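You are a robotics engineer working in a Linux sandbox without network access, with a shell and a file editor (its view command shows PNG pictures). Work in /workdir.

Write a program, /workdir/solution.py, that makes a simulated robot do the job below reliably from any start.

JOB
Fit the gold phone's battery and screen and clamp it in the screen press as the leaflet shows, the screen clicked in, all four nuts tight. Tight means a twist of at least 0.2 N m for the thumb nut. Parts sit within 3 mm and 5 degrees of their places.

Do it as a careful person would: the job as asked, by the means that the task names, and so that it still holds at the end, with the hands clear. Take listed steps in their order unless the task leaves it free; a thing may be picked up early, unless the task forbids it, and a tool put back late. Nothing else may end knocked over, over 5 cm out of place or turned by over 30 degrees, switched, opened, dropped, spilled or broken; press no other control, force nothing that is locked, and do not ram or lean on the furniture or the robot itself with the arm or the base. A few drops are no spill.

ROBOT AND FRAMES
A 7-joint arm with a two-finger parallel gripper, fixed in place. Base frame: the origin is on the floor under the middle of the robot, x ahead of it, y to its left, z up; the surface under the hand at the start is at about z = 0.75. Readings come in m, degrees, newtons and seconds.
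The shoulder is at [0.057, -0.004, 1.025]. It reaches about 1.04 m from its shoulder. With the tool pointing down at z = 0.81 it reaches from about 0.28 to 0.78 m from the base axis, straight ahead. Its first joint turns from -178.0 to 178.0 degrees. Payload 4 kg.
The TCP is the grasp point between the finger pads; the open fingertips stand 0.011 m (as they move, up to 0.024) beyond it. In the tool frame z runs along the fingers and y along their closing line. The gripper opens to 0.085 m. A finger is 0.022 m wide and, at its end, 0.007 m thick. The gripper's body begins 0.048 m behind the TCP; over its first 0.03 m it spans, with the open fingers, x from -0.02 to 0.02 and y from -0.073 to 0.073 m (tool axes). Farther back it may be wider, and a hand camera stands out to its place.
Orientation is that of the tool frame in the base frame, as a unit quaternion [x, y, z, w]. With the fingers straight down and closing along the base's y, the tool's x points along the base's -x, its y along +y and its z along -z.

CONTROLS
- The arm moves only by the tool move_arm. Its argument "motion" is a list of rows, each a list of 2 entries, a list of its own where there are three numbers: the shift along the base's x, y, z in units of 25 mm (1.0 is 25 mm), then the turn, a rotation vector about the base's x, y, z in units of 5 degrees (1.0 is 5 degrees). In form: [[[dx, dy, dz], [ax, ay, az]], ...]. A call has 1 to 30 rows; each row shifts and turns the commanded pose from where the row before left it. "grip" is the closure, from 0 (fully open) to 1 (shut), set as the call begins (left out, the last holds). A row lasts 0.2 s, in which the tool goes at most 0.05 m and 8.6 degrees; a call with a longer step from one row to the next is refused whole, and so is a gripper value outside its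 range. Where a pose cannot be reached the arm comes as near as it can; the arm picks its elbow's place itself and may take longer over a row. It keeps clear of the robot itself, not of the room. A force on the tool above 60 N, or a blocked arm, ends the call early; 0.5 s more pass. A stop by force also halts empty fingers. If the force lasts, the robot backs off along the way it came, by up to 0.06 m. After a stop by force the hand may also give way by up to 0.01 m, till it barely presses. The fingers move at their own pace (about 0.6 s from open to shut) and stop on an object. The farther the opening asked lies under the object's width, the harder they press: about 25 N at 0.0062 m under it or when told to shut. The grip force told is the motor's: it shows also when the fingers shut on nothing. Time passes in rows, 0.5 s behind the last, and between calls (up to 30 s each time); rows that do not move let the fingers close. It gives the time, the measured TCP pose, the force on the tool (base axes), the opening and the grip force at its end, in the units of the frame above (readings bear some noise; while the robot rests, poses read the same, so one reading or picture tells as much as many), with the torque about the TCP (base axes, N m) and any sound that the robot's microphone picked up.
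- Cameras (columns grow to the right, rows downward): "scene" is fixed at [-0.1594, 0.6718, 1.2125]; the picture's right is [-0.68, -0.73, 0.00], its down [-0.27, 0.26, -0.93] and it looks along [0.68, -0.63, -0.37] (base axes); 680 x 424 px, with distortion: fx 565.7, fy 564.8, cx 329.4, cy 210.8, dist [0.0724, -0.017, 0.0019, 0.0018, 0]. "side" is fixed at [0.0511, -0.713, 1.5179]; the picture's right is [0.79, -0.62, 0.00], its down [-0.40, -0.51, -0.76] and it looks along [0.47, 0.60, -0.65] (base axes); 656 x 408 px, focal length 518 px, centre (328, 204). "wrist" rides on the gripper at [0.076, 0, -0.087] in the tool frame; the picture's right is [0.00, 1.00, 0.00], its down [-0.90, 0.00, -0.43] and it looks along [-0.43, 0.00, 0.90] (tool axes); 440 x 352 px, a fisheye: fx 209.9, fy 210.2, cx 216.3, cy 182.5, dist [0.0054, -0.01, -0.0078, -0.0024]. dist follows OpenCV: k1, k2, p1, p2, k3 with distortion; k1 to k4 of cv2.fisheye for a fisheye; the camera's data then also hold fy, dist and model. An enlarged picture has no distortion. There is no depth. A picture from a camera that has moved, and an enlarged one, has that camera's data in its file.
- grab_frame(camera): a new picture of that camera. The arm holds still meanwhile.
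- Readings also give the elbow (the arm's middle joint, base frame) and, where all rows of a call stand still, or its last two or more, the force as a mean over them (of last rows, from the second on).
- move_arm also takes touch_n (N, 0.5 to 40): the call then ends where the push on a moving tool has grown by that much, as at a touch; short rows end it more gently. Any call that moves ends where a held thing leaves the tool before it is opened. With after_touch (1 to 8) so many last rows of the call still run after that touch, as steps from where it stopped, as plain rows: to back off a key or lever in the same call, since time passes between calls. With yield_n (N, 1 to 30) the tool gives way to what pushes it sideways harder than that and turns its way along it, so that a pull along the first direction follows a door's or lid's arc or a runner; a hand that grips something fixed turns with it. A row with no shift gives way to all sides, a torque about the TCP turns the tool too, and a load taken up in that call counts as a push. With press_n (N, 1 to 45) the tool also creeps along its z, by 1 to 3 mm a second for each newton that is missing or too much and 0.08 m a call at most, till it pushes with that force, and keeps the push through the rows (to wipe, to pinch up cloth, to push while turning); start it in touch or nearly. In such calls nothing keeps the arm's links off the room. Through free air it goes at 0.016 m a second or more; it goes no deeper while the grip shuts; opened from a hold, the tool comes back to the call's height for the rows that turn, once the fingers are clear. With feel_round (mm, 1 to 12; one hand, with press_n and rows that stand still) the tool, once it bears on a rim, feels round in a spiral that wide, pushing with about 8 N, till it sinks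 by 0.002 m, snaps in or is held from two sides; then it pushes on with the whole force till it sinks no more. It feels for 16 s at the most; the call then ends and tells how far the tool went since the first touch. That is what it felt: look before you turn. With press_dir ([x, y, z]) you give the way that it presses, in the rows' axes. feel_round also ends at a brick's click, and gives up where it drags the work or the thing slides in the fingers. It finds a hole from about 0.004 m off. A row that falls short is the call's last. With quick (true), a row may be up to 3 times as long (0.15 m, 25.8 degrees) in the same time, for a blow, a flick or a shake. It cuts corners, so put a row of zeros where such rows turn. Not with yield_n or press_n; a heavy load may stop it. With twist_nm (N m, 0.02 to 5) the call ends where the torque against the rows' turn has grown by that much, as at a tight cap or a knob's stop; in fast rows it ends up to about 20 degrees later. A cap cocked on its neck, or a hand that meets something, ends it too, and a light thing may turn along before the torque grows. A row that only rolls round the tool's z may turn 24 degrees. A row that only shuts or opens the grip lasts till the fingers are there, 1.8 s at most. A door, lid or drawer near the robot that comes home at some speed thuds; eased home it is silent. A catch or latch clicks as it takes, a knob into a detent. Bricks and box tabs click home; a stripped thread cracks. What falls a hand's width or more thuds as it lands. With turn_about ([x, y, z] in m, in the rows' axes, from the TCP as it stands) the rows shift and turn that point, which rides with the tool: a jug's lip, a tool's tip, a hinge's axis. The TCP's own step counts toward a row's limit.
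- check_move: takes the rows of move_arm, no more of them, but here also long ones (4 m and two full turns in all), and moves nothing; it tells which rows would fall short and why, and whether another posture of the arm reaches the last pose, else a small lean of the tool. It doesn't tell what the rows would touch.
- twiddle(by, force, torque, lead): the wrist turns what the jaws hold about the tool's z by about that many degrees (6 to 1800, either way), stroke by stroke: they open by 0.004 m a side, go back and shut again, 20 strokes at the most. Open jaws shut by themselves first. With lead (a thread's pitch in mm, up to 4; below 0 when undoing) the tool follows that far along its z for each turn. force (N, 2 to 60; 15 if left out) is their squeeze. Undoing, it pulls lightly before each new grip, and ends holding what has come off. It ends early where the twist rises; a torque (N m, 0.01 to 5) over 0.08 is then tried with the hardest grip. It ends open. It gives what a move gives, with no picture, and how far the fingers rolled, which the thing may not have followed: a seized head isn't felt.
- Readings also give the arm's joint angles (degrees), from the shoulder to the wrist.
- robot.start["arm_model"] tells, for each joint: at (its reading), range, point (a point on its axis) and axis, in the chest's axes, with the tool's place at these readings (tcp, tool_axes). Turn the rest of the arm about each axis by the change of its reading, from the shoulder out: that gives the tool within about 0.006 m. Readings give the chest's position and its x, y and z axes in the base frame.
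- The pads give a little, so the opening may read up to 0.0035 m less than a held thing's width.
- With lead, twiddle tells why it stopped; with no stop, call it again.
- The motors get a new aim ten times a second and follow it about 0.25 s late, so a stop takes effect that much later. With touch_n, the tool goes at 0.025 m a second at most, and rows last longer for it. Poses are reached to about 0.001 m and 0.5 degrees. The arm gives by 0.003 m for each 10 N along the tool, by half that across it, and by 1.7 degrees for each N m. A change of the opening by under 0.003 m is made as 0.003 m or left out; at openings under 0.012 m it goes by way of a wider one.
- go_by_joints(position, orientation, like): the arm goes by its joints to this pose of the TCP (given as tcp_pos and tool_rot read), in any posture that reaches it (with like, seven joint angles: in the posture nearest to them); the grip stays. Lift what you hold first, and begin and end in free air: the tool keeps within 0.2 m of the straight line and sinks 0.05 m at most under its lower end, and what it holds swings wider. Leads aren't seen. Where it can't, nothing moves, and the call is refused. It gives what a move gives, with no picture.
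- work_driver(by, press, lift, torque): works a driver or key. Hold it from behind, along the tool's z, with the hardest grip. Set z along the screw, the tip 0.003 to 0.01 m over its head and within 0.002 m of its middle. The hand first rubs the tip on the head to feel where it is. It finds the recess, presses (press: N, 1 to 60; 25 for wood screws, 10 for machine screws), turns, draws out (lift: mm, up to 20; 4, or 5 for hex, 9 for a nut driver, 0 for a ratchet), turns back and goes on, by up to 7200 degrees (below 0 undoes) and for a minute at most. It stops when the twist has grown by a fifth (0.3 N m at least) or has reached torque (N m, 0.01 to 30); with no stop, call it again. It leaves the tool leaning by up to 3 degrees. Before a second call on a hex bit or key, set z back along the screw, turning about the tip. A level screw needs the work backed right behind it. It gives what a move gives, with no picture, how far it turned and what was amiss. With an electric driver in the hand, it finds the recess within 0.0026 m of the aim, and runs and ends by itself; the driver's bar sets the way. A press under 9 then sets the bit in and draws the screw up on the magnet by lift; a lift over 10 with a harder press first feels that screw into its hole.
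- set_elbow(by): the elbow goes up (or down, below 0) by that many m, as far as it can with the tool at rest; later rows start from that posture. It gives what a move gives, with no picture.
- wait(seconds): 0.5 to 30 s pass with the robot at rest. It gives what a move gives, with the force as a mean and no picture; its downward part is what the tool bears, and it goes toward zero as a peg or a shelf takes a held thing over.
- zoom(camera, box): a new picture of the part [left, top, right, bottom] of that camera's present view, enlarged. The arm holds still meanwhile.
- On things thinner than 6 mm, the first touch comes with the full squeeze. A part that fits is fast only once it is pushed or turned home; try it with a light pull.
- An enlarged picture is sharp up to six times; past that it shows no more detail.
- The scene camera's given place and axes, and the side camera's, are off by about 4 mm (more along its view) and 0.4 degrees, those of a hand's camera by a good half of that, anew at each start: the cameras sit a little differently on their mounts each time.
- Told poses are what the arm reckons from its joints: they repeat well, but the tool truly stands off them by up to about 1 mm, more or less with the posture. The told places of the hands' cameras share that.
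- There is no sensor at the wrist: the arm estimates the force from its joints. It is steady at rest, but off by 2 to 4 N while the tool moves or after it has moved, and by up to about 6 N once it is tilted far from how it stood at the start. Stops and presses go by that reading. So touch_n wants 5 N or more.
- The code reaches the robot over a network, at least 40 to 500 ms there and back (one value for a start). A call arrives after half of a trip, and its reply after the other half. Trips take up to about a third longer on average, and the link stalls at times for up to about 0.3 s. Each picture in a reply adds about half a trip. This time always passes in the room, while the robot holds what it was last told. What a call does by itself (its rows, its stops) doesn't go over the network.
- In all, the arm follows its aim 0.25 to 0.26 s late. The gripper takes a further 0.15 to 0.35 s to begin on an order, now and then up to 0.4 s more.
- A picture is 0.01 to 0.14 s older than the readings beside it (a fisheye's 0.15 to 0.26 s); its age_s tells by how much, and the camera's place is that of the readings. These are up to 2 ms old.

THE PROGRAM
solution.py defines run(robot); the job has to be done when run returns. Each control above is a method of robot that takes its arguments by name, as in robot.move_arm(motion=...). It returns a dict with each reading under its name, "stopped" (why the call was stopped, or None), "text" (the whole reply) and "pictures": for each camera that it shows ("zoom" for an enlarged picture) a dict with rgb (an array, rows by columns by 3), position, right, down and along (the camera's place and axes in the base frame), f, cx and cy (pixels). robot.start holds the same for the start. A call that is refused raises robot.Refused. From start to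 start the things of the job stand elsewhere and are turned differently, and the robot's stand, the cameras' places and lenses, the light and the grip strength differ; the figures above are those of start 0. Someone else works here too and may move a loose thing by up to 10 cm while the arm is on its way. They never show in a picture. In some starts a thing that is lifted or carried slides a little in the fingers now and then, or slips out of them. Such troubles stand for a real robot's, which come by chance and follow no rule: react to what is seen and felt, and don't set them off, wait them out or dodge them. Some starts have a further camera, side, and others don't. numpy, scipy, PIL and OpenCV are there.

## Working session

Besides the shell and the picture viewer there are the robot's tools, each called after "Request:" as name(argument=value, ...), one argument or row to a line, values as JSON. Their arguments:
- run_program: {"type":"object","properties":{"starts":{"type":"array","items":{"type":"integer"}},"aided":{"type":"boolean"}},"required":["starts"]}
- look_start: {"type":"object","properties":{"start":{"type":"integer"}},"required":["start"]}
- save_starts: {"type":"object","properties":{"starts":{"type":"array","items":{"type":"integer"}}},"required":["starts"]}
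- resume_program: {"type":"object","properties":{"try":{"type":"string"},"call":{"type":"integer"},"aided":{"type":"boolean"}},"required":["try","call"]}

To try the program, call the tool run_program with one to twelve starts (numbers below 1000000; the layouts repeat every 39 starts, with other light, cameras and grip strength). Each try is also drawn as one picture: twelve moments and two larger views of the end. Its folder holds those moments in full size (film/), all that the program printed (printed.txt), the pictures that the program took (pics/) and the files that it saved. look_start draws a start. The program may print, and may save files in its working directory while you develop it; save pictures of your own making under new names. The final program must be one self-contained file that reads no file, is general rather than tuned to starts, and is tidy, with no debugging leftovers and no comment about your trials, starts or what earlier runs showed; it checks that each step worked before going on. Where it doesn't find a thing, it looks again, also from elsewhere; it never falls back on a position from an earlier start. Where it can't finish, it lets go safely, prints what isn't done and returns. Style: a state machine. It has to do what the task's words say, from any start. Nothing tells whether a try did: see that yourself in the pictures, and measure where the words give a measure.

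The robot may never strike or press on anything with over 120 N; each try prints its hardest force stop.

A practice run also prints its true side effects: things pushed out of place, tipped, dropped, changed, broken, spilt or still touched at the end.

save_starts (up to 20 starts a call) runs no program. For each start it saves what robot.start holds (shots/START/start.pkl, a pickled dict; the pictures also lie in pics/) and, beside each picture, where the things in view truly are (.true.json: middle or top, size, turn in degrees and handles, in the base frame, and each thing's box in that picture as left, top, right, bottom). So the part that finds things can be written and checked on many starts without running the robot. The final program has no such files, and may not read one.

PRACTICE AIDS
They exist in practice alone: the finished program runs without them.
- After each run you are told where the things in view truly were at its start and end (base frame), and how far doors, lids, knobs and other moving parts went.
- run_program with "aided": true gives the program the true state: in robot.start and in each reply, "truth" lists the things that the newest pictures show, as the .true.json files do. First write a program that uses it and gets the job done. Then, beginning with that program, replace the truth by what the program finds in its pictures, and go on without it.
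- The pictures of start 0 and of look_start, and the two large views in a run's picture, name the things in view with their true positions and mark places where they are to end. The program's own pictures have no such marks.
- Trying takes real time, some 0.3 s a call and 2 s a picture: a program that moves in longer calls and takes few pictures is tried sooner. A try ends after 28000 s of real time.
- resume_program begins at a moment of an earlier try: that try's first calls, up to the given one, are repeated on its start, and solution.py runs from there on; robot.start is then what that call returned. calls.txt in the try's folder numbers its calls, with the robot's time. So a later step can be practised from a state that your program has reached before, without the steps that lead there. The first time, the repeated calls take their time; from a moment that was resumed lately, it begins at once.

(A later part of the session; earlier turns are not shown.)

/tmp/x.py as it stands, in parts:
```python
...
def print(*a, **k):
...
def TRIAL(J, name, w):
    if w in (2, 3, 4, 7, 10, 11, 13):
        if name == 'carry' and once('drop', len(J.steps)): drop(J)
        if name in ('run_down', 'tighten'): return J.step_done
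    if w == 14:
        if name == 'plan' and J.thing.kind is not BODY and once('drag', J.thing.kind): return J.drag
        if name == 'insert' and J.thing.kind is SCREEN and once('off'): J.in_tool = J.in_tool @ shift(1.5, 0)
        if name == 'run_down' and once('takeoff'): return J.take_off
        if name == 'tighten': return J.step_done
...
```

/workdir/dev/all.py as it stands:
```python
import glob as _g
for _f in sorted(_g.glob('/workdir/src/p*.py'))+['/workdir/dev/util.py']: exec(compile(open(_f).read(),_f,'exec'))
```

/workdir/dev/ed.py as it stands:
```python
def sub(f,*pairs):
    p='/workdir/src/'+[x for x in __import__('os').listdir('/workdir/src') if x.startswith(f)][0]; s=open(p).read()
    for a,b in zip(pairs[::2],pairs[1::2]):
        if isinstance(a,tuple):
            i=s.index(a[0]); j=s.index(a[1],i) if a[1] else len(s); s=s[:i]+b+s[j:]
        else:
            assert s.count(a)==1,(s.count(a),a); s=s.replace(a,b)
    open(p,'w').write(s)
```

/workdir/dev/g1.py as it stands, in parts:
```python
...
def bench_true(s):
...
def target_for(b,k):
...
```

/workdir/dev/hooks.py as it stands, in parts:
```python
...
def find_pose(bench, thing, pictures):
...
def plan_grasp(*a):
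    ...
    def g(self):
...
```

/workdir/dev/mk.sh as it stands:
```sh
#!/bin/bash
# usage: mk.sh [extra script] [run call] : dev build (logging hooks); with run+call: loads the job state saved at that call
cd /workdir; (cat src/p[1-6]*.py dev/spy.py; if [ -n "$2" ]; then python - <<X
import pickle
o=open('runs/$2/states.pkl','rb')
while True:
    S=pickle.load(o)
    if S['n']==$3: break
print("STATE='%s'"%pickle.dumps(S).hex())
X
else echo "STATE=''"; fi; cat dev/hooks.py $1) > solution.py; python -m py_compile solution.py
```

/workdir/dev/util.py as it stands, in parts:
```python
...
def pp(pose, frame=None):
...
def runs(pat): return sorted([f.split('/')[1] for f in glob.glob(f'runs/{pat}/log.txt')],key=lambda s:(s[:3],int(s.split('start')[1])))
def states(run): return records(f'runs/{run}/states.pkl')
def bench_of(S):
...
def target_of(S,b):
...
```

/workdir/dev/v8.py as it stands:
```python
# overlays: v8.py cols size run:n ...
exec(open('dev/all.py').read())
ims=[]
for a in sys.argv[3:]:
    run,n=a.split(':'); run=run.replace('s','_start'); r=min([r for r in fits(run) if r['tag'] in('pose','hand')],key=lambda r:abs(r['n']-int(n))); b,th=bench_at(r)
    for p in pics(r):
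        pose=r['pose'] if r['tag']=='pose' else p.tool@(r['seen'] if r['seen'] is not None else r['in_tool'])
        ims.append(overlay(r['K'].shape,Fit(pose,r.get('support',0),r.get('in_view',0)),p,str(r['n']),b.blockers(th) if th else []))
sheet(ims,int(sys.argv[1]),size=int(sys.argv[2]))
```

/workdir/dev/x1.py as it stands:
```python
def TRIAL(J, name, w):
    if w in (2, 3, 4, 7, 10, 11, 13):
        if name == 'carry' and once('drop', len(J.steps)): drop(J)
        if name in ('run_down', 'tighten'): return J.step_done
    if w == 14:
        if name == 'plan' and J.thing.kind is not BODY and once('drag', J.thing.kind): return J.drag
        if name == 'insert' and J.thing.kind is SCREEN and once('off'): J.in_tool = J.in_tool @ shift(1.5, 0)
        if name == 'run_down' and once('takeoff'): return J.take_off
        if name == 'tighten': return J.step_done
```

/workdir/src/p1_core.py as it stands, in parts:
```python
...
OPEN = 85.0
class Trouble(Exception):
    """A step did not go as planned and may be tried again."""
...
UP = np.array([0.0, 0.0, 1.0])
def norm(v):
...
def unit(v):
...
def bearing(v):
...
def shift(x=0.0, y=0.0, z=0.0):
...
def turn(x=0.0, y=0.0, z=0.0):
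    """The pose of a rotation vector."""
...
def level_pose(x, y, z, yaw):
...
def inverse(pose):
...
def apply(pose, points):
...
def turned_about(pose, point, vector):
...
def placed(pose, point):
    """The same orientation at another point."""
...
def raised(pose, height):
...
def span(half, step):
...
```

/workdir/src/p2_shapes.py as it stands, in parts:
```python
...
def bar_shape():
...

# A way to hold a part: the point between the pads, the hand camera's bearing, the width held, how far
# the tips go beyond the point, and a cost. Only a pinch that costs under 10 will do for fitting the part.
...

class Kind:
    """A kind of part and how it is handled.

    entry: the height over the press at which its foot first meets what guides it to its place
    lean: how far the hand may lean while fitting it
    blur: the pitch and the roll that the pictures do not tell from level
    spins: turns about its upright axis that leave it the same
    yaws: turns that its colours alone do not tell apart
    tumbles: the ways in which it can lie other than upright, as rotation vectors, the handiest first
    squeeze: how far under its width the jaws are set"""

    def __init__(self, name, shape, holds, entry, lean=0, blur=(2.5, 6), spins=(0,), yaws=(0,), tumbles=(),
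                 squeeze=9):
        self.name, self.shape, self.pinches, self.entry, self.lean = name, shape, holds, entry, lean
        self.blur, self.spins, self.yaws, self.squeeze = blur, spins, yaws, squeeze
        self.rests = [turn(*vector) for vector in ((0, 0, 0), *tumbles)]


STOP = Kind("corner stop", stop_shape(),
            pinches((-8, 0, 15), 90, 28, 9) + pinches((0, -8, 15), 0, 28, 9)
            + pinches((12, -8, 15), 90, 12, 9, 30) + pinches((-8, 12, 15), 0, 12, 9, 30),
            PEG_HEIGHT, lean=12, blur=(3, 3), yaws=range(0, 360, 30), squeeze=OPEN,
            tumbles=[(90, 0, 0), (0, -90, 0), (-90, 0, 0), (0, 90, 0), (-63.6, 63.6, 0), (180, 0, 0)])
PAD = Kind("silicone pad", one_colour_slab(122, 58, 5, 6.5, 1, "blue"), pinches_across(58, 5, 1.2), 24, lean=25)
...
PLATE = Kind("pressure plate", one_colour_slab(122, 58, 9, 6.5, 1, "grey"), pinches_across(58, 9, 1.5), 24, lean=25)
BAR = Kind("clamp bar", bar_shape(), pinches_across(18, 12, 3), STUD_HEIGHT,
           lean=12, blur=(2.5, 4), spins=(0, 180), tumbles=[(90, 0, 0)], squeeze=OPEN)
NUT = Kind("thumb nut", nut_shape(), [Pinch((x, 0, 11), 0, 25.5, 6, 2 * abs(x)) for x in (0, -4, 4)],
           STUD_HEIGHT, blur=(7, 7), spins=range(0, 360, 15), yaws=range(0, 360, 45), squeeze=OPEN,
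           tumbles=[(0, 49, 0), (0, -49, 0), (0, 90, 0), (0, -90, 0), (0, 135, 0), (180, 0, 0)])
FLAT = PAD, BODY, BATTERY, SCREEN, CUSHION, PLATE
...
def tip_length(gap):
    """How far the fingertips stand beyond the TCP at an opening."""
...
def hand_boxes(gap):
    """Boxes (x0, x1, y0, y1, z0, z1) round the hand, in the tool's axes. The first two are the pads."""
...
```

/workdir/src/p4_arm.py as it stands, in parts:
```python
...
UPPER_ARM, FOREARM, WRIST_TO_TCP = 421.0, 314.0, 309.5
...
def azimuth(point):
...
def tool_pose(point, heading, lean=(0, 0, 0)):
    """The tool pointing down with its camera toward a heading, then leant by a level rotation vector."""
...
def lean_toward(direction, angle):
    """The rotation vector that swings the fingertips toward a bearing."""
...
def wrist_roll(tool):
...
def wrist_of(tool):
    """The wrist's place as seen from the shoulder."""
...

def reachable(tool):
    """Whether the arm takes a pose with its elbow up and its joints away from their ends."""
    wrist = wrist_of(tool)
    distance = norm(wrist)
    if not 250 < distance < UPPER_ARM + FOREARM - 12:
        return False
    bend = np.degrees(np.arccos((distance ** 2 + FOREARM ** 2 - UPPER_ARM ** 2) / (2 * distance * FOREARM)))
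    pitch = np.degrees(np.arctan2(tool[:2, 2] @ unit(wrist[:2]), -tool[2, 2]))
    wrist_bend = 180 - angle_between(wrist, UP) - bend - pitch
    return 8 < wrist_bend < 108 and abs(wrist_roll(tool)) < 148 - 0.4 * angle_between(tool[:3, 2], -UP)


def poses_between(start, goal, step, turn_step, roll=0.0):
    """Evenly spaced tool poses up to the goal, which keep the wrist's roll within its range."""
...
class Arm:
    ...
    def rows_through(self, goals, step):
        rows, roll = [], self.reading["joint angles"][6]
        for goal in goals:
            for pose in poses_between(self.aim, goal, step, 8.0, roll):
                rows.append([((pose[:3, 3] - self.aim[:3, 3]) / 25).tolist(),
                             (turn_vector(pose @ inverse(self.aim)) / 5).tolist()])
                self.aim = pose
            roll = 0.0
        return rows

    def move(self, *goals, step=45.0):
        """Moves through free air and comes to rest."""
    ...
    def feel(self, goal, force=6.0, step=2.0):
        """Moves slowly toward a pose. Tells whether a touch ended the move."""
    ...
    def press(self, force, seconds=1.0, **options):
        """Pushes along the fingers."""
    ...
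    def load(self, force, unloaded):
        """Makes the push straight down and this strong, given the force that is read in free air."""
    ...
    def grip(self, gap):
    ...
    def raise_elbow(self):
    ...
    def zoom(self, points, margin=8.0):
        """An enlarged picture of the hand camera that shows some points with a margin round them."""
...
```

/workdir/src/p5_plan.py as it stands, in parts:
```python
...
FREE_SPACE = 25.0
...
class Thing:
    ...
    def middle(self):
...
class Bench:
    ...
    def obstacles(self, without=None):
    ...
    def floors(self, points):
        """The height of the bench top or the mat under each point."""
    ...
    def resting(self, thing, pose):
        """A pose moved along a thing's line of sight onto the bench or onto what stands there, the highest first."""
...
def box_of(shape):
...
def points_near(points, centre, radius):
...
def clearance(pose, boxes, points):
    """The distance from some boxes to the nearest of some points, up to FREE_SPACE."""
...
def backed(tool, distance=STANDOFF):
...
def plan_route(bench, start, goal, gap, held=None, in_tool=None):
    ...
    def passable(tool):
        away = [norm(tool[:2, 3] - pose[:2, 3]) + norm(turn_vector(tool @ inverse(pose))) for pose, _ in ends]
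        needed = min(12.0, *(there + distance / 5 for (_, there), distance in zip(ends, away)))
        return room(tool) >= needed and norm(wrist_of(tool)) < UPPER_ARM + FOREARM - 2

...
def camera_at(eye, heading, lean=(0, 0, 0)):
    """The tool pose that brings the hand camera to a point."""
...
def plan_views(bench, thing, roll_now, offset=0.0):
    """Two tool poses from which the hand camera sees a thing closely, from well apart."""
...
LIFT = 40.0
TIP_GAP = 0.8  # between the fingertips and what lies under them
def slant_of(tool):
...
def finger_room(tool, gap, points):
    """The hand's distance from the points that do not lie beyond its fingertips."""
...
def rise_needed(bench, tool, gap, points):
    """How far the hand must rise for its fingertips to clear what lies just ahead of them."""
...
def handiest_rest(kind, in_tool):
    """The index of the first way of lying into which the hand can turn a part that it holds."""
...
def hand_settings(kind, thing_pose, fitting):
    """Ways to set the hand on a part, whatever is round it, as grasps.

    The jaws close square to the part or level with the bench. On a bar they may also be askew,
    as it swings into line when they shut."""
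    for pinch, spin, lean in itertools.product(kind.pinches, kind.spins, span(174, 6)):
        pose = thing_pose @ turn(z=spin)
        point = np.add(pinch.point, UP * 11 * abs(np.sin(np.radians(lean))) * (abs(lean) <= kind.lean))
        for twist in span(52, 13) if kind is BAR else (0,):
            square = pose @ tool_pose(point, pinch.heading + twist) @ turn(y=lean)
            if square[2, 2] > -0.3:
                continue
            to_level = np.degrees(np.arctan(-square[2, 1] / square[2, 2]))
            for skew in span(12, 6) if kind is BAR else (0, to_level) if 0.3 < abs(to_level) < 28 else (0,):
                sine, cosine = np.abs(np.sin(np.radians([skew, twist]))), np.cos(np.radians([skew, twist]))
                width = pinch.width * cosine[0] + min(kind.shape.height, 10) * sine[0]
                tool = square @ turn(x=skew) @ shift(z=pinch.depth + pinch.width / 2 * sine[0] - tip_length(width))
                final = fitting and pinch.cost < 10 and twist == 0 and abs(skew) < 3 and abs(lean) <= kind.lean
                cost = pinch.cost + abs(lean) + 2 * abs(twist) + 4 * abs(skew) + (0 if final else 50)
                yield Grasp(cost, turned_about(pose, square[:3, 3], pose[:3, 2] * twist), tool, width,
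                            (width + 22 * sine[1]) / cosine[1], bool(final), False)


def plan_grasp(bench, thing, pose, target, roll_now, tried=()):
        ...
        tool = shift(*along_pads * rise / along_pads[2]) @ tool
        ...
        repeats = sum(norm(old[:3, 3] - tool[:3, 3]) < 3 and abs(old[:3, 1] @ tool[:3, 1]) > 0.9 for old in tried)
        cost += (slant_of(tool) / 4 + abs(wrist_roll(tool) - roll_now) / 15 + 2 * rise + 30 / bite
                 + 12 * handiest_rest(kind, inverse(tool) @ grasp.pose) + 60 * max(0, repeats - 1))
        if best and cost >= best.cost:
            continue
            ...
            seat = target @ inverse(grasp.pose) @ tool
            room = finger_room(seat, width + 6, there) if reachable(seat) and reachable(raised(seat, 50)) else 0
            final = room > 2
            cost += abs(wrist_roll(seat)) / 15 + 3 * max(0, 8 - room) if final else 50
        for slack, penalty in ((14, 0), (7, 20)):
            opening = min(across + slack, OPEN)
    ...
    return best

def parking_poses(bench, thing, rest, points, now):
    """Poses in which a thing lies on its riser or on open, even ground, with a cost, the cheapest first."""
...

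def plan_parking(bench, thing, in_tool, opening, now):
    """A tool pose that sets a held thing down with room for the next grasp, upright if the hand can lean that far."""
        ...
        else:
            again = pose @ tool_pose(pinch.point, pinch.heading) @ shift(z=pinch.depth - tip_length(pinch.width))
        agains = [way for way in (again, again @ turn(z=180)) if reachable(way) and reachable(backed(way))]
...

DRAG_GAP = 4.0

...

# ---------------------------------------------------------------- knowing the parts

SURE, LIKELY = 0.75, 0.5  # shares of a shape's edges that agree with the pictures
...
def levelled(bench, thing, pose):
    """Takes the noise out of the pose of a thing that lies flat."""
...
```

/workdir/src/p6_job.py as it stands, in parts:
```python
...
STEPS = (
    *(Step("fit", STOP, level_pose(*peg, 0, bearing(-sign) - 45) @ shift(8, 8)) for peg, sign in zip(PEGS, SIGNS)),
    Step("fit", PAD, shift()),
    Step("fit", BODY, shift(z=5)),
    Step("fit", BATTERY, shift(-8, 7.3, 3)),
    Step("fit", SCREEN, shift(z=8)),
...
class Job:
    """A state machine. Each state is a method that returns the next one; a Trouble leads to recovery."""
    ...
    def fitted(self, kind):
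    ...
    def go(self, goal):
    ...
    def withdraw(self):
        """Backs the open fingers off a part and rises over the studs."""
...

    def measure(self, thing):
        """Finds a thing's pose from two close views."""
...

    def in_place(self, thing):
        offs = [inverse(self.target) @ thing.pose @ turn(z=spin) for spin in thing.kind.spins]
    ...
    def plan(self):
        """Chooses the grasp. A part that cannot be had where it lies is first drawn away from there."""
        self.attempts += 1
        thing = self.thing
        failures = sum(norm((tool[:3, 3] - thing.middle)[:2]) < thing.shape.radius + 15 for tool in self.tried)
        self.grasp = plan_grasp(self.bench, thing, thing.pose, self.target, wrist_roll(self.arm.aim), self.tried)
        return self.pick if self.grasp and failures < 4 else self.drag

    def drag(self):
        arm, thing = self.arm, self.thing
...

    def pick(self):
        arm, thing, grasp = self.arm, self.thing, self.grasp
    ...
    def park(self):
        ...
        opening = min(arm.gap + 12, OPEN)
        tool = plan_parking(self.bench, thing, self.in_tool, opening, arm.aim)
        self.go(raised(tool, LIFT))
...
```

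```bash
cd /workdir && cp -r src src_old3 && python - <<'E'
exec(open('dev/ed.py').read())
sub('p2',('# A way to hold a part','class Kind'),'''# A way to hold a part: the tool's axes at the point between the pads, the width held, how far the tips
# go beyond that point, and a cost. Only a pinch that costs under 10 will do for fitting the part.
Pinch = namedtuple("Pinch", "axes width depth cost")


def pinches(point, across, width, depth, cost=0, over=0):
    """Both pinches that close along a bearing, or, with the hand rolled over by 90 degrees, from top to foot."""
    return [Pinch(level_pose(*point, across + 90) @ turn(x=180 + over) @ turn(z=side), width, depth, cost)
            for side in (0, 180)]


def pinches_across(width, height, tips):
    return [pinch for x in (0, -20, 20, -35, 35, -50, 50)
            for pinch in pinches((x, 0, height / 2), 90, width, height / 2 - tips, abs(x) / 2)]


''',
'''+ pinches((12, -8, 15), 90, 12, 9, 30) + pinches((-8, 12, 15), 0, 12, 9, 30),
''','''+ pinches((12, -8, 15), 90, 12, 9, 30) + pinches((-8, 12, 15), 0, 12, 9, 30)
            + pinches((-5, -5, 12), 45, 24, 7, 60, over=90),
''',
'''BAR = Kind("clamp bar", bar_shape(), pinches_across(18, 12, 3), STUD_HEIGHT,
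           lean=12, blur=(2.5, 4), spins=(0, 180), tumbles=[(90, 0, 0)], squeeze=OPEN)''',
'''BAR = Kind("clamp bar", bar_shape(),
           pinches_across(18, 12, 3) + [p for over in (90, -90) for p in pinches((0, 0, 6), 90, 12, 0, 60, over)],
           STUD_HEIGHT, lean=12, blur=(2.5, 4), spins=(0, 180), squeeze=OPEN,
           tumbles=[(42, 0, 0), (-42, 0, 0), (90, 0, 0)])''',
'[Pinch((x, 0, 11), 0, 25.5, 6, 2 * abs(x)) for x in (0, -4, 4)]','[pinches((x, 0, 11), -90, 25.5, 6, 2 * abs(x))[0] for x in (0, -4, 4)]')
sub('p5',
('        point = np.add(pinch.point','            if square[2, 2]'),
'''        axes = pose @ pinch.axes @ shift(z=-11 * abs(np.sin(np.radians(lean))) * (abs(lean) <= kind.lean))
        for twist in span(52, 13) if kind is BAR else (0,):
            square = axes @ turn(z=twist) @ turn(y=lean)
''',
'turned_about(pose, square[:3, 3], pose[:3, 2] * twist)','turned_about(pose, axes[:3, 3], axes[:3, 2] * twist)',
'pose @ tool_pose(pinch.point, pinch.heading) @ shift','pose @ pinch.axes @ shift',
('DRAG_GAP = 4.0','# ---------------------------------------------------------------- knowing'),
'''def ways_out(bench, thing, points):
    """Level shifts that would bring a thing into the open, the most promising first."""
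    surface = apply(thing.pose, thing.shape.surface)
    foot = surface[:, 2].min()
    walls = cKDTree(points[points[:, 2] > foot + 1.5])

    def cost(way):
        rooms = [walls.query(surface + way * share)[0] for share in (0.25, 0.5, 0.75, 1)]
        x, y, _ = apply(inverse(bench.press), thing.middle + way)
        return (200 * np.mean(np.less(rooms, 2)) + 10 * (bench.floors(surface + way).max() > foot + 1.5)
                - min(rooms[-1].min(), 20) + max(0, y - 170, abs(x) - 340) + norm(way) / 20)

    return sorted((turn(z=bearing(bench.press[:3, 0]) + direction)[:3, 0] * length
                   for direction in range(0, 360, 15) for length in (20, 40, 60)), key=cost)


def plan_push(bench, thing, roll_now, tried=()):
    """Two tool poses and a shift: the shut fingers behind a thing, and having pushed it that way."""
    points, surface = points_near(bench.obstacles(thing), thing.middle, 400), apply(thing.pose, thing.shape.surface)
    for way in ways_out(bench, thing, points):
        along, aside, height = apply(inverse(level_pose(*thing.middle[:2], 0, bearing(way))), surface).T
        rear = along[np.abs(aside) < 12].min()
        face = height[(np.abs(aside) < 12) & (along < rear + 8)]
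        tips = np.r_[(thing.middle + unit(way) * (rear - 17))[:2], face.min() + TIP_GAP]
        tools = [backed(tool_pose(tips, bearing(way) + side, lean_toward(bearing(way) + direction, lean)),
                        tip_length(0))
                 for side in range(0, 360, 90) for direction, lean in ((0, 0), (0, 20), (90, 20), (-90, 20))]
        for tool in sorted(tools, key=lambda tool: slant_of(tool) + abs(wrist_roll(tool) - roll_now) / 15):
            sweep = [shift(*(way + unit(way) * 6) * share) @ tool for share in np.linspace(0, 1, 7)]
            rise = max(0.0, *(rise_needed(bench, pose, 0, points) for pose in sweep))
            sweep = [raised(pose, rise) for pose in (raised(tool, LIFT), raised(tool, 20), *sweep)]
            if (tips[2] + rise < face.max() - 0.8 and all(norm((old - sweep[2])[:3, 3]) > 8 for old in tried)
                    and all(reachable(pose) and finger_room(pose, 0, points) > 1.5 for pose in sweep)
                    and all(clearance(pose, hand_boxes(0), surface) > 1 for pose in sweep[:3])):
                return sweep[2], sweep[-1], way
    raise Trouble(f"the {thing.kind.name} cannot be reached where it lies")


''')
sub('p6','is first drawn away from there','is first pushed away from there','''failures < 4 else self.drag''','''failures % 5 < 4 else self.push''',
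('    def drag(self):','    def pick(self):'),
'''    def push(self):
        arm, thing = self.arm, self.thing
        start, end, way = plan_push(self.bench, thing, wrist_roll(arm.aim), self.tried)
        self.tried.append(start)
        arm.grip(0)
        self.go(raised(start, LIFT))
        if arm.feel(raised(start, 5), 7, 5):
            raise Trouble(f"the fingers met something on their way to the {thing.kind.name}")
        if arm.feel(start, 6, 1.5):
            arm.move(raised(arm.aim, 2))
        arm.feel(shift(*(end - start)[:3, 3]) @ arm.aim, 8, 4)
        thing.pose, thing.sight, thing.measured = shift(*way * 0.9) @ thing.pose, UP, False
        self.withdraw()
        return self.inspect

''',
'thing.shape.radius + 15 for tool in self.tried','thing.shape.radius + 25 for tool in self.tried')
import re
for f in ('dev/hooks.py','dev/x1.py'):
    s=open(f).read().replace('drag','push'); open(f,'w').write(s)
E
python dev/names.py; cat dev/g1.py; cat > dev/g3.py <<'E'
# replay planner at logged plan states: g3.py runpat [n]
exec(open('dev/all.py').read())
for run in runs(sys.argv[1]):
    for S in states(run):
        if S['state']!='plan' or (len(sys.argv)>2 and str(S['n']) not in sys.argv[2:]): continue
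        b,th=bench_of(S); t=time.time(); g=plan_grasp(b,th,th.pose,target_of(S,b),0); s=''
        if g and not g.final:
            it=inverse(g.tool)@g.pose
            try: s='park '+pp(plan_parking(b,th,it,g.width+12,raised(g.tool,40))@it,b.press)
            except Trouble as e: s=str(e)
        try: a,_,w=plan_push(b,th,0); s+=' push '+pp(a@turn(x=180),b.press)+str((w@b.press[:3,:3])[:2].round())
        except Trouble as e: s+=' NOPUSH'
        print(run[:3]+'s'+run[9:],S['n'],th.kind.name[-5:],pp(th.pose,b.press),g and '%s w%.0f c%.0f %s'%(pp(g.tool@turn(x=180),b.press),g.width,g.cost,'F'*g.final),s,'%.1fs'%(time.time()-t))
E
python dev/g3.py '018*2' 96 111; python dev/g3.py '018*14'
```

```text
undefined ['refusal', 'trouble']
unused ['__init__', '_'] []
long [(954, 121), (1327, 122), (1532, 122)]
exec(open('dev/all.py').read())
NAMES={'silicone pad':PAD,'phone body':BODY,'slim battery':BATTERY,'pressure plate':PLATE,'rubber cushion':CUSHION,'phone screen':SCREEN,'corner stop':STOP,'thumb nut':NUT,'clamp bar':BAR}
def bench_true(s):
    T,P=truth(s); b=Bench(P)
    for t in T:
        k=NAMES[t['name']]; th=Thing(k,level_pose(*np.array(t['centre'])*1000-k.shape.middle,t['yaw']+(90 if k is BAR else 180))); b.loose.append(th)
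        if k in FLAT: th.pose[2,3]=RISER_Z; b.risers[k]=th.pose
    return b
def target_for(b,k):
    P=b.press
    if k is NUT: p=apply(P,(28,48,45)); return level_pose(*p,azimuth(p)+115)
    return raised(P,5*(k in(BATTERY,SCREEN)))@[s for s in STEPS if s.kind is k][0].place
if __name__=='__main__':
  for s in range(int(sys.argv[1]),int(sys.argv[2])):
    b=bench_true(s); out=[]; t0=time.time()
    for th in sorted(b.loose,key=lambda t:[x.kind for x in STEPS].index(t.kind)):
        g=plan_grasp(b,th,th.pose,target_for(b,th.kind),0)
        r=norm((th.middle-SHOULDER)[:2])
        if g is None: out.append(f'{th.kind.name} r{r:.0f} NONE')
        elif g.cost>55:
            txt=f'{th.kind.name.split()[-1]} r{r:.0f} c{g.cost:.0f}{"F" if g.final else ""}'
            if not g.final:
                try:
                    it=inverse(g.tool)@g.pose; t=plan_parking(b,th,it,g.width+12,raised(g.tool,40)); g2=plan_grasp(b,th,t@it,target_for(b,th.kind),0); txt+='>%s'%(g2 and '%.0f%s'%(g2.cost,'F'*bool(g2.final)))
                except Trouble: txt+=' NOPARK'
            out.append(txt)
        b.loose.remove(th)
    print(s,'%.0fs'%(time.time()-t0),' | '.join(out))
018s2 96  stop (58 -5.3 8.1|-90.1 45 170.1) (59.4 -17.7 34.8|-0.1 -12 170.2) w24 c331  park (171 160.4 2.7|-90 0 150) push (57.1 -53.6 30.2|0 20 -165)[-5. 19.] 1.4s
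018s2 111  stop (54 3.7 8.6|-90.1 45 171) (63.3 -9.9 28.2|-0.1 -42 171.1) w24 c314  park (105 132 -0.3|90 90 0) push (86.6 -28 29.1|0 0 -120)[-17.  10.] 0.7s
018s14 69  stop (122.1 -93.3 -11.9|4.8 4 -133.2) (113.1 -87.6 16.9|4.1 -4.8 -43.5) w28 c12 F  push (156.9 -83.5 14.2|0 0 -75)[-19.  -5.] 0.5s
018s14 85  stop (119.8 -94.2 -11.6|4.3 3.6 -133.1) (111.1 -88.6 17.2|3.6 -4.3 -43.3) w28 c12 F  push (154.7 -84.5 14.3|0 0 -75)[-19.  -5.] 0.5s
018s14 125  stop (22 85.7 -14.5|0 0 -176.2) (21.5 93.7 15.1|0 0 -86.2) w28 c53  park (15 135 -14.5|0 0 -150) push (55.6 76.7 10.6|0 0 -105)[-39.  10.] 2.9s
018s14 151  stop (14.9 134.1 -14.5|0 0 -149.8) (21.8 138.2 15.1|0 0 -149.8) w28 c12 F  push (8.3 109.5 10.6|0 0 -105)[ 5. 19.] 0.4s
018s14 190  stop (70.7 159.7 -14.5|0 0 64.2) (67.2 152.5 15.1|0 0 -115.8) w28 c9 F  push (35 159.7 10.6|0 0 -90)[20. -0.] 0.4s
018s14 237  stop (300.4 -45.7 7.5|-91.8 -11.8 -95.9) (327 -44.9 24.1|18 -48.4 160.5) w28 c115  park (90 120 -14.5|0 0 -120) push (282.1 -55.3 21|0 20 -90)[20. -0.] 0.8s
018s14 279  stop (312.4 -31.2 -11.5|0 0 -7.8) (311.3 -39.1 18.1|0 0 -97.8) w28 c9 F  push (280.6 -49.5 13.6|0 0 -60)[17. 10.] 0.6s
018s14 322 e pad (210.5 76.8 -3.5|0 0 0) (210.5 76.8 17.1|0 0 -180) w58 c19 F  push (132.5 76.8 21.6|0 0 -90)[20. -0.] 0.9s
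018s14 337 e pad (210.6 76.8 -3.5|0 0 0.1) (210.6 76.8 17.1|0 0 -179.9) w58 c19 F  push (132.6 76.8 21.6|0 0 -90)[20. -0.] 0.9s<sys>:0: UserWarning: Gimbal lock detected. Setting third angle to zero since it is not possible to uniquely determine all angles.
```

```bash
cd /workdir && sed -i '1a import warnings; warnings.filterwarnings("ignore")' dev/util.py && rm -f pics/a.png && python dev/v8.py 4 330 018s14:237 018s14:279; grep -m1 -B3 'POSE.*300.4 -45' runs/018_start14/log.txt | cut -c1-170; grep SPOT runs/018_start14/log.txt | grep stop
```

```text
#235 wait seconds=0.5 t348.4 (289.1 -97.6 54.6|-0.2 -0.2 41.4) F[-1.5, -0.7, 1.8] Tz-0.09 g85.2/0.1 q3=-18 q7=112  
#236 wait seconds=0.5 t349.5 (289.1 -97.6 54.5|-0.0 -0.3 41.4) F[-1.6, -0.7, 1.7] Tz-0.09 g85.2/0.0 q3=-18 q7=112  
#237 zoom camera=wrist box=[165, 126, 277, 238]
  POSE corner stop prior (301.7 -87.9 -11.5|0.0 0.0 -0.0) -> (300.4 -45.7 7.5|-91.8 -11.8 -95.9) 0.59 0.55 2.5s
  SPOT corner stop 0.99@120,-88 0.99@24,92 0.98@76,154 0.89@302,-88 0.28@52,156 0.24@30,68
  SPOT corner stop 0.92@308,-36 0.18@308,-12 0.16@332,-40
```

View /workdir/pics/a.png

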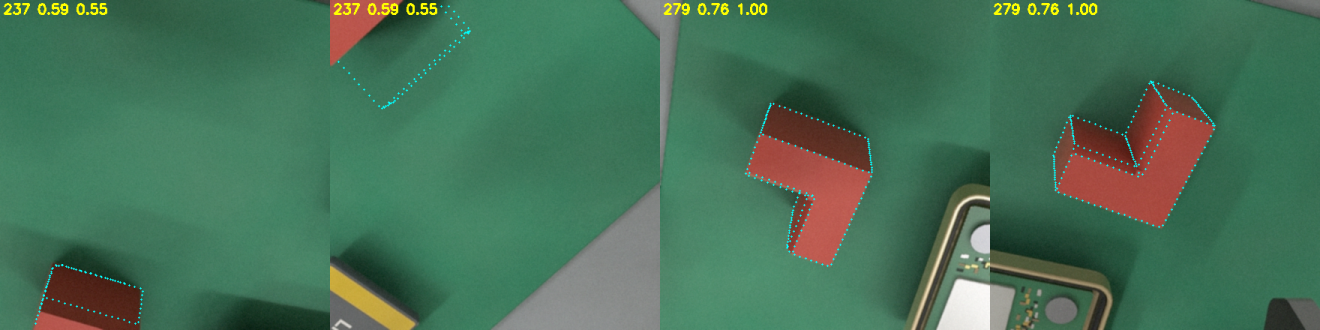

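```bash
cd /workdir && python - <<'E'
exec(open('dev/ed.py').read())
sub('p6',('    def measure(self, thing):','    def in_place'),'''    def measure(self, thing, first=True):
        """Finds a thing's pose from two close views, and once more if it lay half outside them."""
        self.arm.grip(OPEN)
        self.arm.raise_elbow()
        places = [thing.pose] + ([] if thing.measured else self.bench.resting(thing, thing.pose))
        corners, pictures = np.vstack([apply(pose, thing.shape.corners) for pose in places]), []
        for view in plan_views(self.bench, thing, wrist_roll(self.arm.aim), 11 * self.attempts):
            self.go(view)
            pictures.append(self.arm.zoom(corners, 12 if thing.measured else 20))
        fit, expected = find_pose(self.bench, thing, pictures), thing.middle
        if fit.support < LIKELY or fit.in_view < 0.3:
            thing.measured = False
            self.phantoms.append(thing)
            raise Trouble(f"the {thing.kind.name} is not seen where it was expected")
        thing.pose, thing.sight = levelled(self.bench, thing, fit.pose), UP
        thing.measured = not first or fit.in_view > 0.85 or norm(thing.middle - expected) < 15
        if not thing.measured:
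            self.measure(thing, False)

''')
E
cat > dev/g4.py <<'E'
# random drop poses: is there a grasp / push / parking chain?
exec(open('dev/g1.py').read().split("if __name__")[0])
import collections
rng=np.random.default_rng(int(sys.argv[1])); N=int(sys.argv[2]); tally=collections.Counter(); t0=time.time()
FIT=[i for i,s in enumerate(STEPS) if s.action=='fit']
def scene(s,i):
    b=bench_true(s); J=Job.__new__(Job); J.bench=b
    for j in FIT:
        J.steps=list(STEPS[j:]); k=STEPS[j].kind; tg=J.target
        th=min([t for t in b.loose if t.kind is k],key=lambda t:norm(t.middle-tg[:3,3]))
        if j==i: return b,th,tg
        b.loose.remove(th); th.pose=tg; b.fitted.append(th)
def settle(b,th,xy,rot):
    pts=b.obstacles(th); pose=shift(*xy,800)@rot@shift(*-th.shape.middle); c=apply(pose,th.shape.corners)
    l=apply(inverse(b.press),[*xy,0]); on=abs(l[0])<92 and abs(l[1])<54
    foot=b.press[2,3] if on else b.floors(c).max()
    pose=raised(pose,foot-c[:,2].min()); d=cKDTree(pts[pts[:,2]>foot+1,:2]).query(apply(pose,th.shape.surface)[:,:2])[0].min()
    return pose if d>2.9 else None
REAL={STOP:[0,0,1,2,3,4,5,6,6],NUT:[0,0,1,1,3,6,6],BAR:[0,0,0,3]}
if __name__=='__main__':
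  for n in range(N):
    s=int(rng.integers(20)); i=int(rng.choice(FIT)); b,th,tg=scene(s,i); k=th.kind
    for _ in range(200):
        u=rng.uniform(); xy=(th.middle*(1-u)+tg[:3,3]*u)[:2]+rng.normal(0,22,2)
        r=int(rng.choice(REAL.get(k,[0]))); yaw=rng.uniform(0,360) if k not in FLAT else bearing(th.pose[:3,0])+rng.normal(0,20)
        pose=settle(b,th,xy,turn(z=yaw)@k.rests[r])
        if pose is not None and apply(inverse(b.press),pose[:3,3])[1]<215: break
    else: continue
    th.pose=pose; chain=''; first=pp(pose,b.press)
    try:
        for _ in range(7):
            g=plan_grasp(b,th,th.pose,tg,0)
            if g is None: w=plan_push(b,th,0)[2]; th.pose=shift(*w)@th.pose; chain+='U'
            elif g.final: chain+='F'; break
            else:
                it=inverse(g.tool)@g.pose; h=handiest_rest(k,it); th.pose=plan_parking(b,th,it,g.width+12,raised(g.tool,40))@it; chain+=str(h)
                if k is BAR and h in(1,2): th.pose=level_pose(*th.middle[:2],th.corners[:,2].min(),bearing(th.pose[:3,0]))
    except Trouble as e: chain+='!'+str(e)[-22:]
    tally[k.name[-5:],r,chain]+=1
    if not chain.endswith('F') or len(chain)>4: print(s,i,k.name[-5:],r,first,chain)
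  print(' | '.join(f'{a}{b}:{c}x{n}' for (a,b,c),n in sorted(tally.items())),'%.0fs'%(time.time()-t0))
E
export OMP_NUM_THREADS=1; (python dev/g4.py 1 70 > /tmp/a.txt 2>&1 & python dev/g4.py 2 70 > /tmp/b.txt 2>&1; wait); cat /tmp/a.txt /tmp/b.txt
```

```text
0 3  stop 5 (313.6 55.8 -2.5|-89.9 45 12.8) 3333333
16 2  stop 1 (72.3 70.3 0|90 0 152.3) 1111111
4 3  stop 1 (212.1 136.6 3|90 0 -174.6) 1111111
7 2  stop 6 (67.6 8.5 24|-180 0 94.4) 6620F
9 1  stop 5 (-61.8 10.4 8.5|-89.9 45 -91.9) 3333333
5 3  stop 3 (-49.5 94.3 0|-90 0 -18.9) 3333333
18 0  stop 2 (70.8 9.6 14|128.2 -90 0) 1111111
 stop0:0Fx1 |  stop0:Fx5 |  stop1:0Fx1 |  stop1:1111111x2 |  stop2:1111111x1 |  stop2:220Fx1 |  stop3:0Fx1 |  stop3:3333333x1 |  stop4:440Fx1 |  stop5:30Fx2 |  stop5:3333333x2 |  stop6:10Fx1 |  stop6:20Fx1 |  stop6:610Fx1 |  stop6:6620Fx1 | b nut0:0Fx2 | b nut0:Fx6 | b nut1:0Fx3 | b nut3:0Fx3 | b nut6:30Fx1 | b nut6:40Fx1 | creen0:Fx2 | e pad0:0Fx1 | p bar0:0Fx1 | p bar0:Fx5 | p bar3:1Fx2 | ttery0:0Fx1 | ttery0:Fx1 188s
7 15 b nut 0 (89.3 -34 0|0 0 -63.1) 0000000
11 3  stop 5 (-47.6 -0.1 8.5|-89.9 45 -12.7) 3333333
 stop0:Fx4 |  stop1:0Fx2 |  stop2:0Fx1 |  stop3:0Fx2 |  stop3:30Fx1 |  stop4:0Fx3 |  stop4:40Fx1 |  stop5:30Fx2 |  stop5:3333333x1 |  stop6:10Fx2 |  stop6:20Fx1 | b nut0:0000000x1 | b nut0:Fx4 | b nut3:0Fx2 | b nut3:10Fx3 | b nut6:30Fx4 | b nut6:510Fx1 | creen0:0Fx1 | p bar0:0Fx4 | p bar0:Fx1 | p bar3:1Fx2 | plate0:0Fx1 | ttery0:Fx2 224s
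```

```bash
cd /workdir && python - <<'E'
exec(open('dev/ed.py').read())
sub('p5',('def plan_parking','def ways_out'),'''def plan_parking(bench, thing, in_tool, opening, now, target):
    """A tool pose that sets a held thing down ready for the next grasp, upright if the hand can lean that far."""
    points = bench.obstacles(thing)
    rest = (*thing.kind.rests, placed(now @ in_tool, np.zeros(3)))[handiest_rest(thing.kind, in_tool)]
    options = {}
    for cost, pose in itertools.islice(parking_poses(bench, thing, rest, points, now), 1200):
        tool = pose @ inverse(in_tool)
        group = round(bearing(pose[:3, :3] @ rest[0, :3])), *apply(pose, thing.shape.middle)[:2] // 120
        if cost < options.get(group, [np.inf])[0] and all(map(reachable, (tool, backed(tool), raised(tool, LIFT)))):
            higher = points[points[:, 2] > apply(pose, thing.shape.corners)[:, 2].min() + 0.5]
            room = min(clearance(pose, box_of(thing.shape), higher), 2 * finger_room(raised(tool, 3), opening, higher))
            cost += (FREE_SPACE - room) ** 2 / 2 + abs(wrist_roll(tool) - wrist_roll(now)) / 10
            if room > 4 and cost < options.get(group, [np.inf])[0]:
                options[group] = (cost, tool)
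    best = (np.inf, None)
    for cost, tool in sorted(options.values(), key=lambda option: option[0])[:40]:
        if cost + 25 < best[0]:
            again = plan_grasp(bench, thing, tool @ in_tool, target, wrist_roll(tool))
            best = min(best, (cost + (again.cost if again else 1000), tool), key=lambda option: option[0])
    if best[1] is None:
        raise Trouble("there is no room to put a part down")
    return best[1]


''',
'''        cost += (slant_of(tool) / 4 + abs(wrist_roll(tool) - roll_now) / 15 + 2 * rise + 30 / bite
                 + 12 * handiest_rest(kind, inverse(tool) @ grasp.pose) + 60 * max(0, repeats - 1))
''','''        rest = handiest_rest(kind, inverse(tool) @ grasp.pose)
        cost += (slant_of(tool) / 4 + abs(wrist_roll(tool) - roll_now) / 15 + 2 * rise + 30 / bite
                 + (rest and 50 + 12 * rest) + 60 * max(0, repeats - 1))
''')
sub('p6','self.in_tool, opening, arm.aim)','self.in_tool, opening, arm.aim, self.target)')
for f,t in (('g1','target_for(b,th.kind)'),('g3','target_of(S,b)'),('g4','tg')):
    s=open(f'dev/{f}.py').read().replace('raised(g.tool,40))',f'raised(g.tool,40),{t})'); open(f'dev/{f}.py','w').write(s)
E
export OMP_NUM_THREADS=1; (timeout 560 python -u dev/g4.py 1 70 > /tmp/a.txt 2>&1 & timeout 560 python -u dev/g4.py 2 70 > /tmp/b.txt 2>&1; wait); cat /tmp/a.txt /tmp/b.txt
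```

```text
 stop0:0Fx1 |  stop0:Fx5 |  stop1:0Fx1 |  stop1:10Fx2 |  stop2:10Fx1 |  stop2:20Fx1 |  stop3:0Fx1 |  stop3:30Fx1 |  stop4:40Fx1 |  stop5:30Fx4 |  stop6:10Fx1 |  stop6:20Fx1 |  stop6:610Fx1 |  stop6:620Fx1 | b nut0:0Fx2 | b nut0:Fx6 | b nut1:0Fx3 | b nut3:0Fx3 | b nut6:30Fx1 | b nut6:40Fx1 | creen0:Fx2 | e pad0:0Fx1 | p bar0:0Fx1 | p bar0:Fx5 | p bar3:1Fx2 | ttery0:0Fx1 | ttery0:Fx1 356s
7 15 b nut 0 (89.3 -34 0|0 0 -63.1) 0000000
```

```bash
cd /workdir && cat > /tmp/t.py <<'E'
import sys; sys.argv=['',0,0]
exec(open('dev/g4.py').read().split("\nif __name__")[0])
for s in range(20):
  out=''
  for i in FIT:
    b,th,tg=scene(s,i); k=th.kind; pts=b.obstacles(th); there=pts[pts[:,2]>tg[2,3]+8]; ok=[]
    for g in hand_settings(k,tg,True):
        if g.final:
            seat=tg@inverse(g.pose)@g.tool
            if reachable(seat) and reachable(raised(seat,50)) and finger_room(seat,g.width+6,there)>2: ok.append(g.cost)
    if not ok or min(ok)>0:
        g=min(hand_settings(k,tg,True),key=lambda g:g.cost); seat=tg@inverse(g.pose)@g.tool
        out+=f' [{i} {k.name} {min(ok) if ok else None} reach{reachable(seat)},{reachable(raised(seat,50))} d{norm(wrist_of(raised(seat,50))):.0f} room{finger_room(seat,g.width+6,there):.1f}]'
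  print(s,pp(b.press),out)
E
python /tmp/t.py
```

```text
0 (586 -25 764|0 0 90) 
1 (536 -75 764|0 0 90) 
2 (636 -175 764|0 0 90) 
3 (577.5 -170 764|0 0 90.7) 
4 (586 -75 764|0 0 90) 
5 (636 -25 764|0 0 90) 
6 (686 -25 764|0 0 90) 
7 (686 -175 764|0 0 90)  [15 thumb nut None reachTrue,False d725 room25.0]
8 (586 -75 764|0 0 90) 
9 (636 -75 764|0 0 90) 
10 (586 -225 764|0 0 90) 
11 (593.5 217.7 764|0 0 134) 
12 (636 -225 764|0 0 90) 
13 (636 -25 764|0 0 90) 
14 (586 -175 764|0 0 90) 
15 (586 -175 764|0 0 90) 
16 (536 -175 764|0 0 90) 
17 (636 -175 764|0 0 90) 
18 (586 -75 764|0 0 90) 
19 (636 -75 764|0 0 90) 
```

```bash
cd /workdir && python - <<'E'
exec(open('dev/ed.py').read())
sub('p4',('def reachable(tool):','    pitch = np'),'''def stretch_left(tool):
    return UPPER_ARM + FOREARM - norm(wrist_of(tool))


def eased(tool):
    """A pose at the end of the arm's reach, leant about the fingertips by the little that keeps the elbow bent."""
    lean = np.clip((9 - stretch_left(tool)) / 5.5, 0, 5)
    return turned_about(tool, apply(tool, (0, 0, 20)), lean_toward(azimuth(tool[:3, 3]), lean))


def reachable(tool, spare=12):
    """Whether the arm takes a pose with its elbow up and its joints away from their ends."""
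    wrist = wrist_of(tool)
    distance = min(norm(wrist), UPPER_ARM + FOREARM - 9)
    if distance < 250 or stretch_left(tool) < spare:
        return False
    bend = np.degrees(np.arccos((distance ** 2 + FOREARM ** 2 - UPPER_ARM ** 2) / (2 * distance * FOREARM)))
''','for pose in poses_between(self.aim, goal, step, 8.0, roll):','for pose in map(eased, poses_between(self.aim, goal, step, 8.0, roll)):')
sub('p5','norm(wrist_of(tool)) < UPPER_ARM + FOREARM - 2','stretch_left(tool) > -15',
'if reachable(seat) and reachable(raised(seat, 50)) else 0','if reachable(seat, -8) else 0',
'''            cost += abs(wrist_roll(seat)) / 15 + 3 * max(0, 8 - room) if final else 50
''','''            cost += abs(wrist_roll(seat)) / 15 + 3 * max(0, 8 - room, 15 - stretch_left(seat)) if final else 50
''')
E
cat > /tmp/t.py <<'E'
exec(open('dev/all.py').read())
import pickle
print(np.ptp([pickle.load(open(f'shots/{s}/start.pkl','rb'))['chest position'] for s in range(20)],axis=0))
m=pickle.load(open('shots/7/start.pkl','rb'))['arm_model']; print(str(m)[:330])
for c in ((686,-175),(686,-225),(736,-25),(486,-25),(593,217)):
    centre=np.r_[c,764.]; outward=azimuth(centre)
    print(c,[(round(stretch_left(t)),reachable(t,-15)) for t in (camera_at(centre + UP * 230, outward + roll, lean_toward(outward + direction, lean)) @ shift(offset) for roll, direction, lean, offset in ((100, 0, 0, 40), (90, 0, 25, 0), (0, 90, 25, 0),(-90, 90, 25, 0), (-100, 0, 0, 40), (-90, -90, 25, 80)))])
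t=tool_pose((734,-253,880),90); print(stretch_left(t),stretch_left(eased(t)),slant_of(eased(t)))
E
python /tmp/t.py | sed 's/np.//g'
```

```text
[0. 0. 0.]
{'at': [-16.24, 17.65, 24.57, 81.24, -7.31, 82.73, -139.26], 'range': [[-175.0, 175.0], [-126.0, 126.0], [-175.0, 175.0], [2.0, 145.0], [-175.0, 175.0], [-117.0, 117.0], [-175.0, 175.0]], 'point': [[0.06, 0.0, -0.1284], [0.0585, -0.0052, 0.0], [0.1179, -0.0291, 0.2005], [0.1832, -0.0421, 0.4002], [0.3439, -0.1721, 0.3728], [0.42
(686, -175) [(51, True), (148, True), (129, True), (54, True), (51, True), (57, True)]
(686, -225) [(36, True), (134, True), (114, True), (39, True), (36, True), (42, True)]
(736, -25) [(25, True), (123, True), (104, True), (28, True), (25, True), (31, True)]
(486, -25) [(260, True), (354, True), (334, True), (262, True), (260, True), (266, True)]
(593, 217) [(122, True), (219, True), (199, True), (124, True), (122, True), (128, True)]
-3.4749487965045773 9.290587170027493 2.268172508455284
```

```bash
cd /workdir && sed -i 's/(2, 3, 4, 7, 10, 11, 13)/(2, 3, 4, 1, 10, 11, 13)/' dev/x1.py && cat dev/x_common.py dev/x1.py > /tmp/x.py; dev/mk.sh /tmp/x.py
```

```text
(no output)
```

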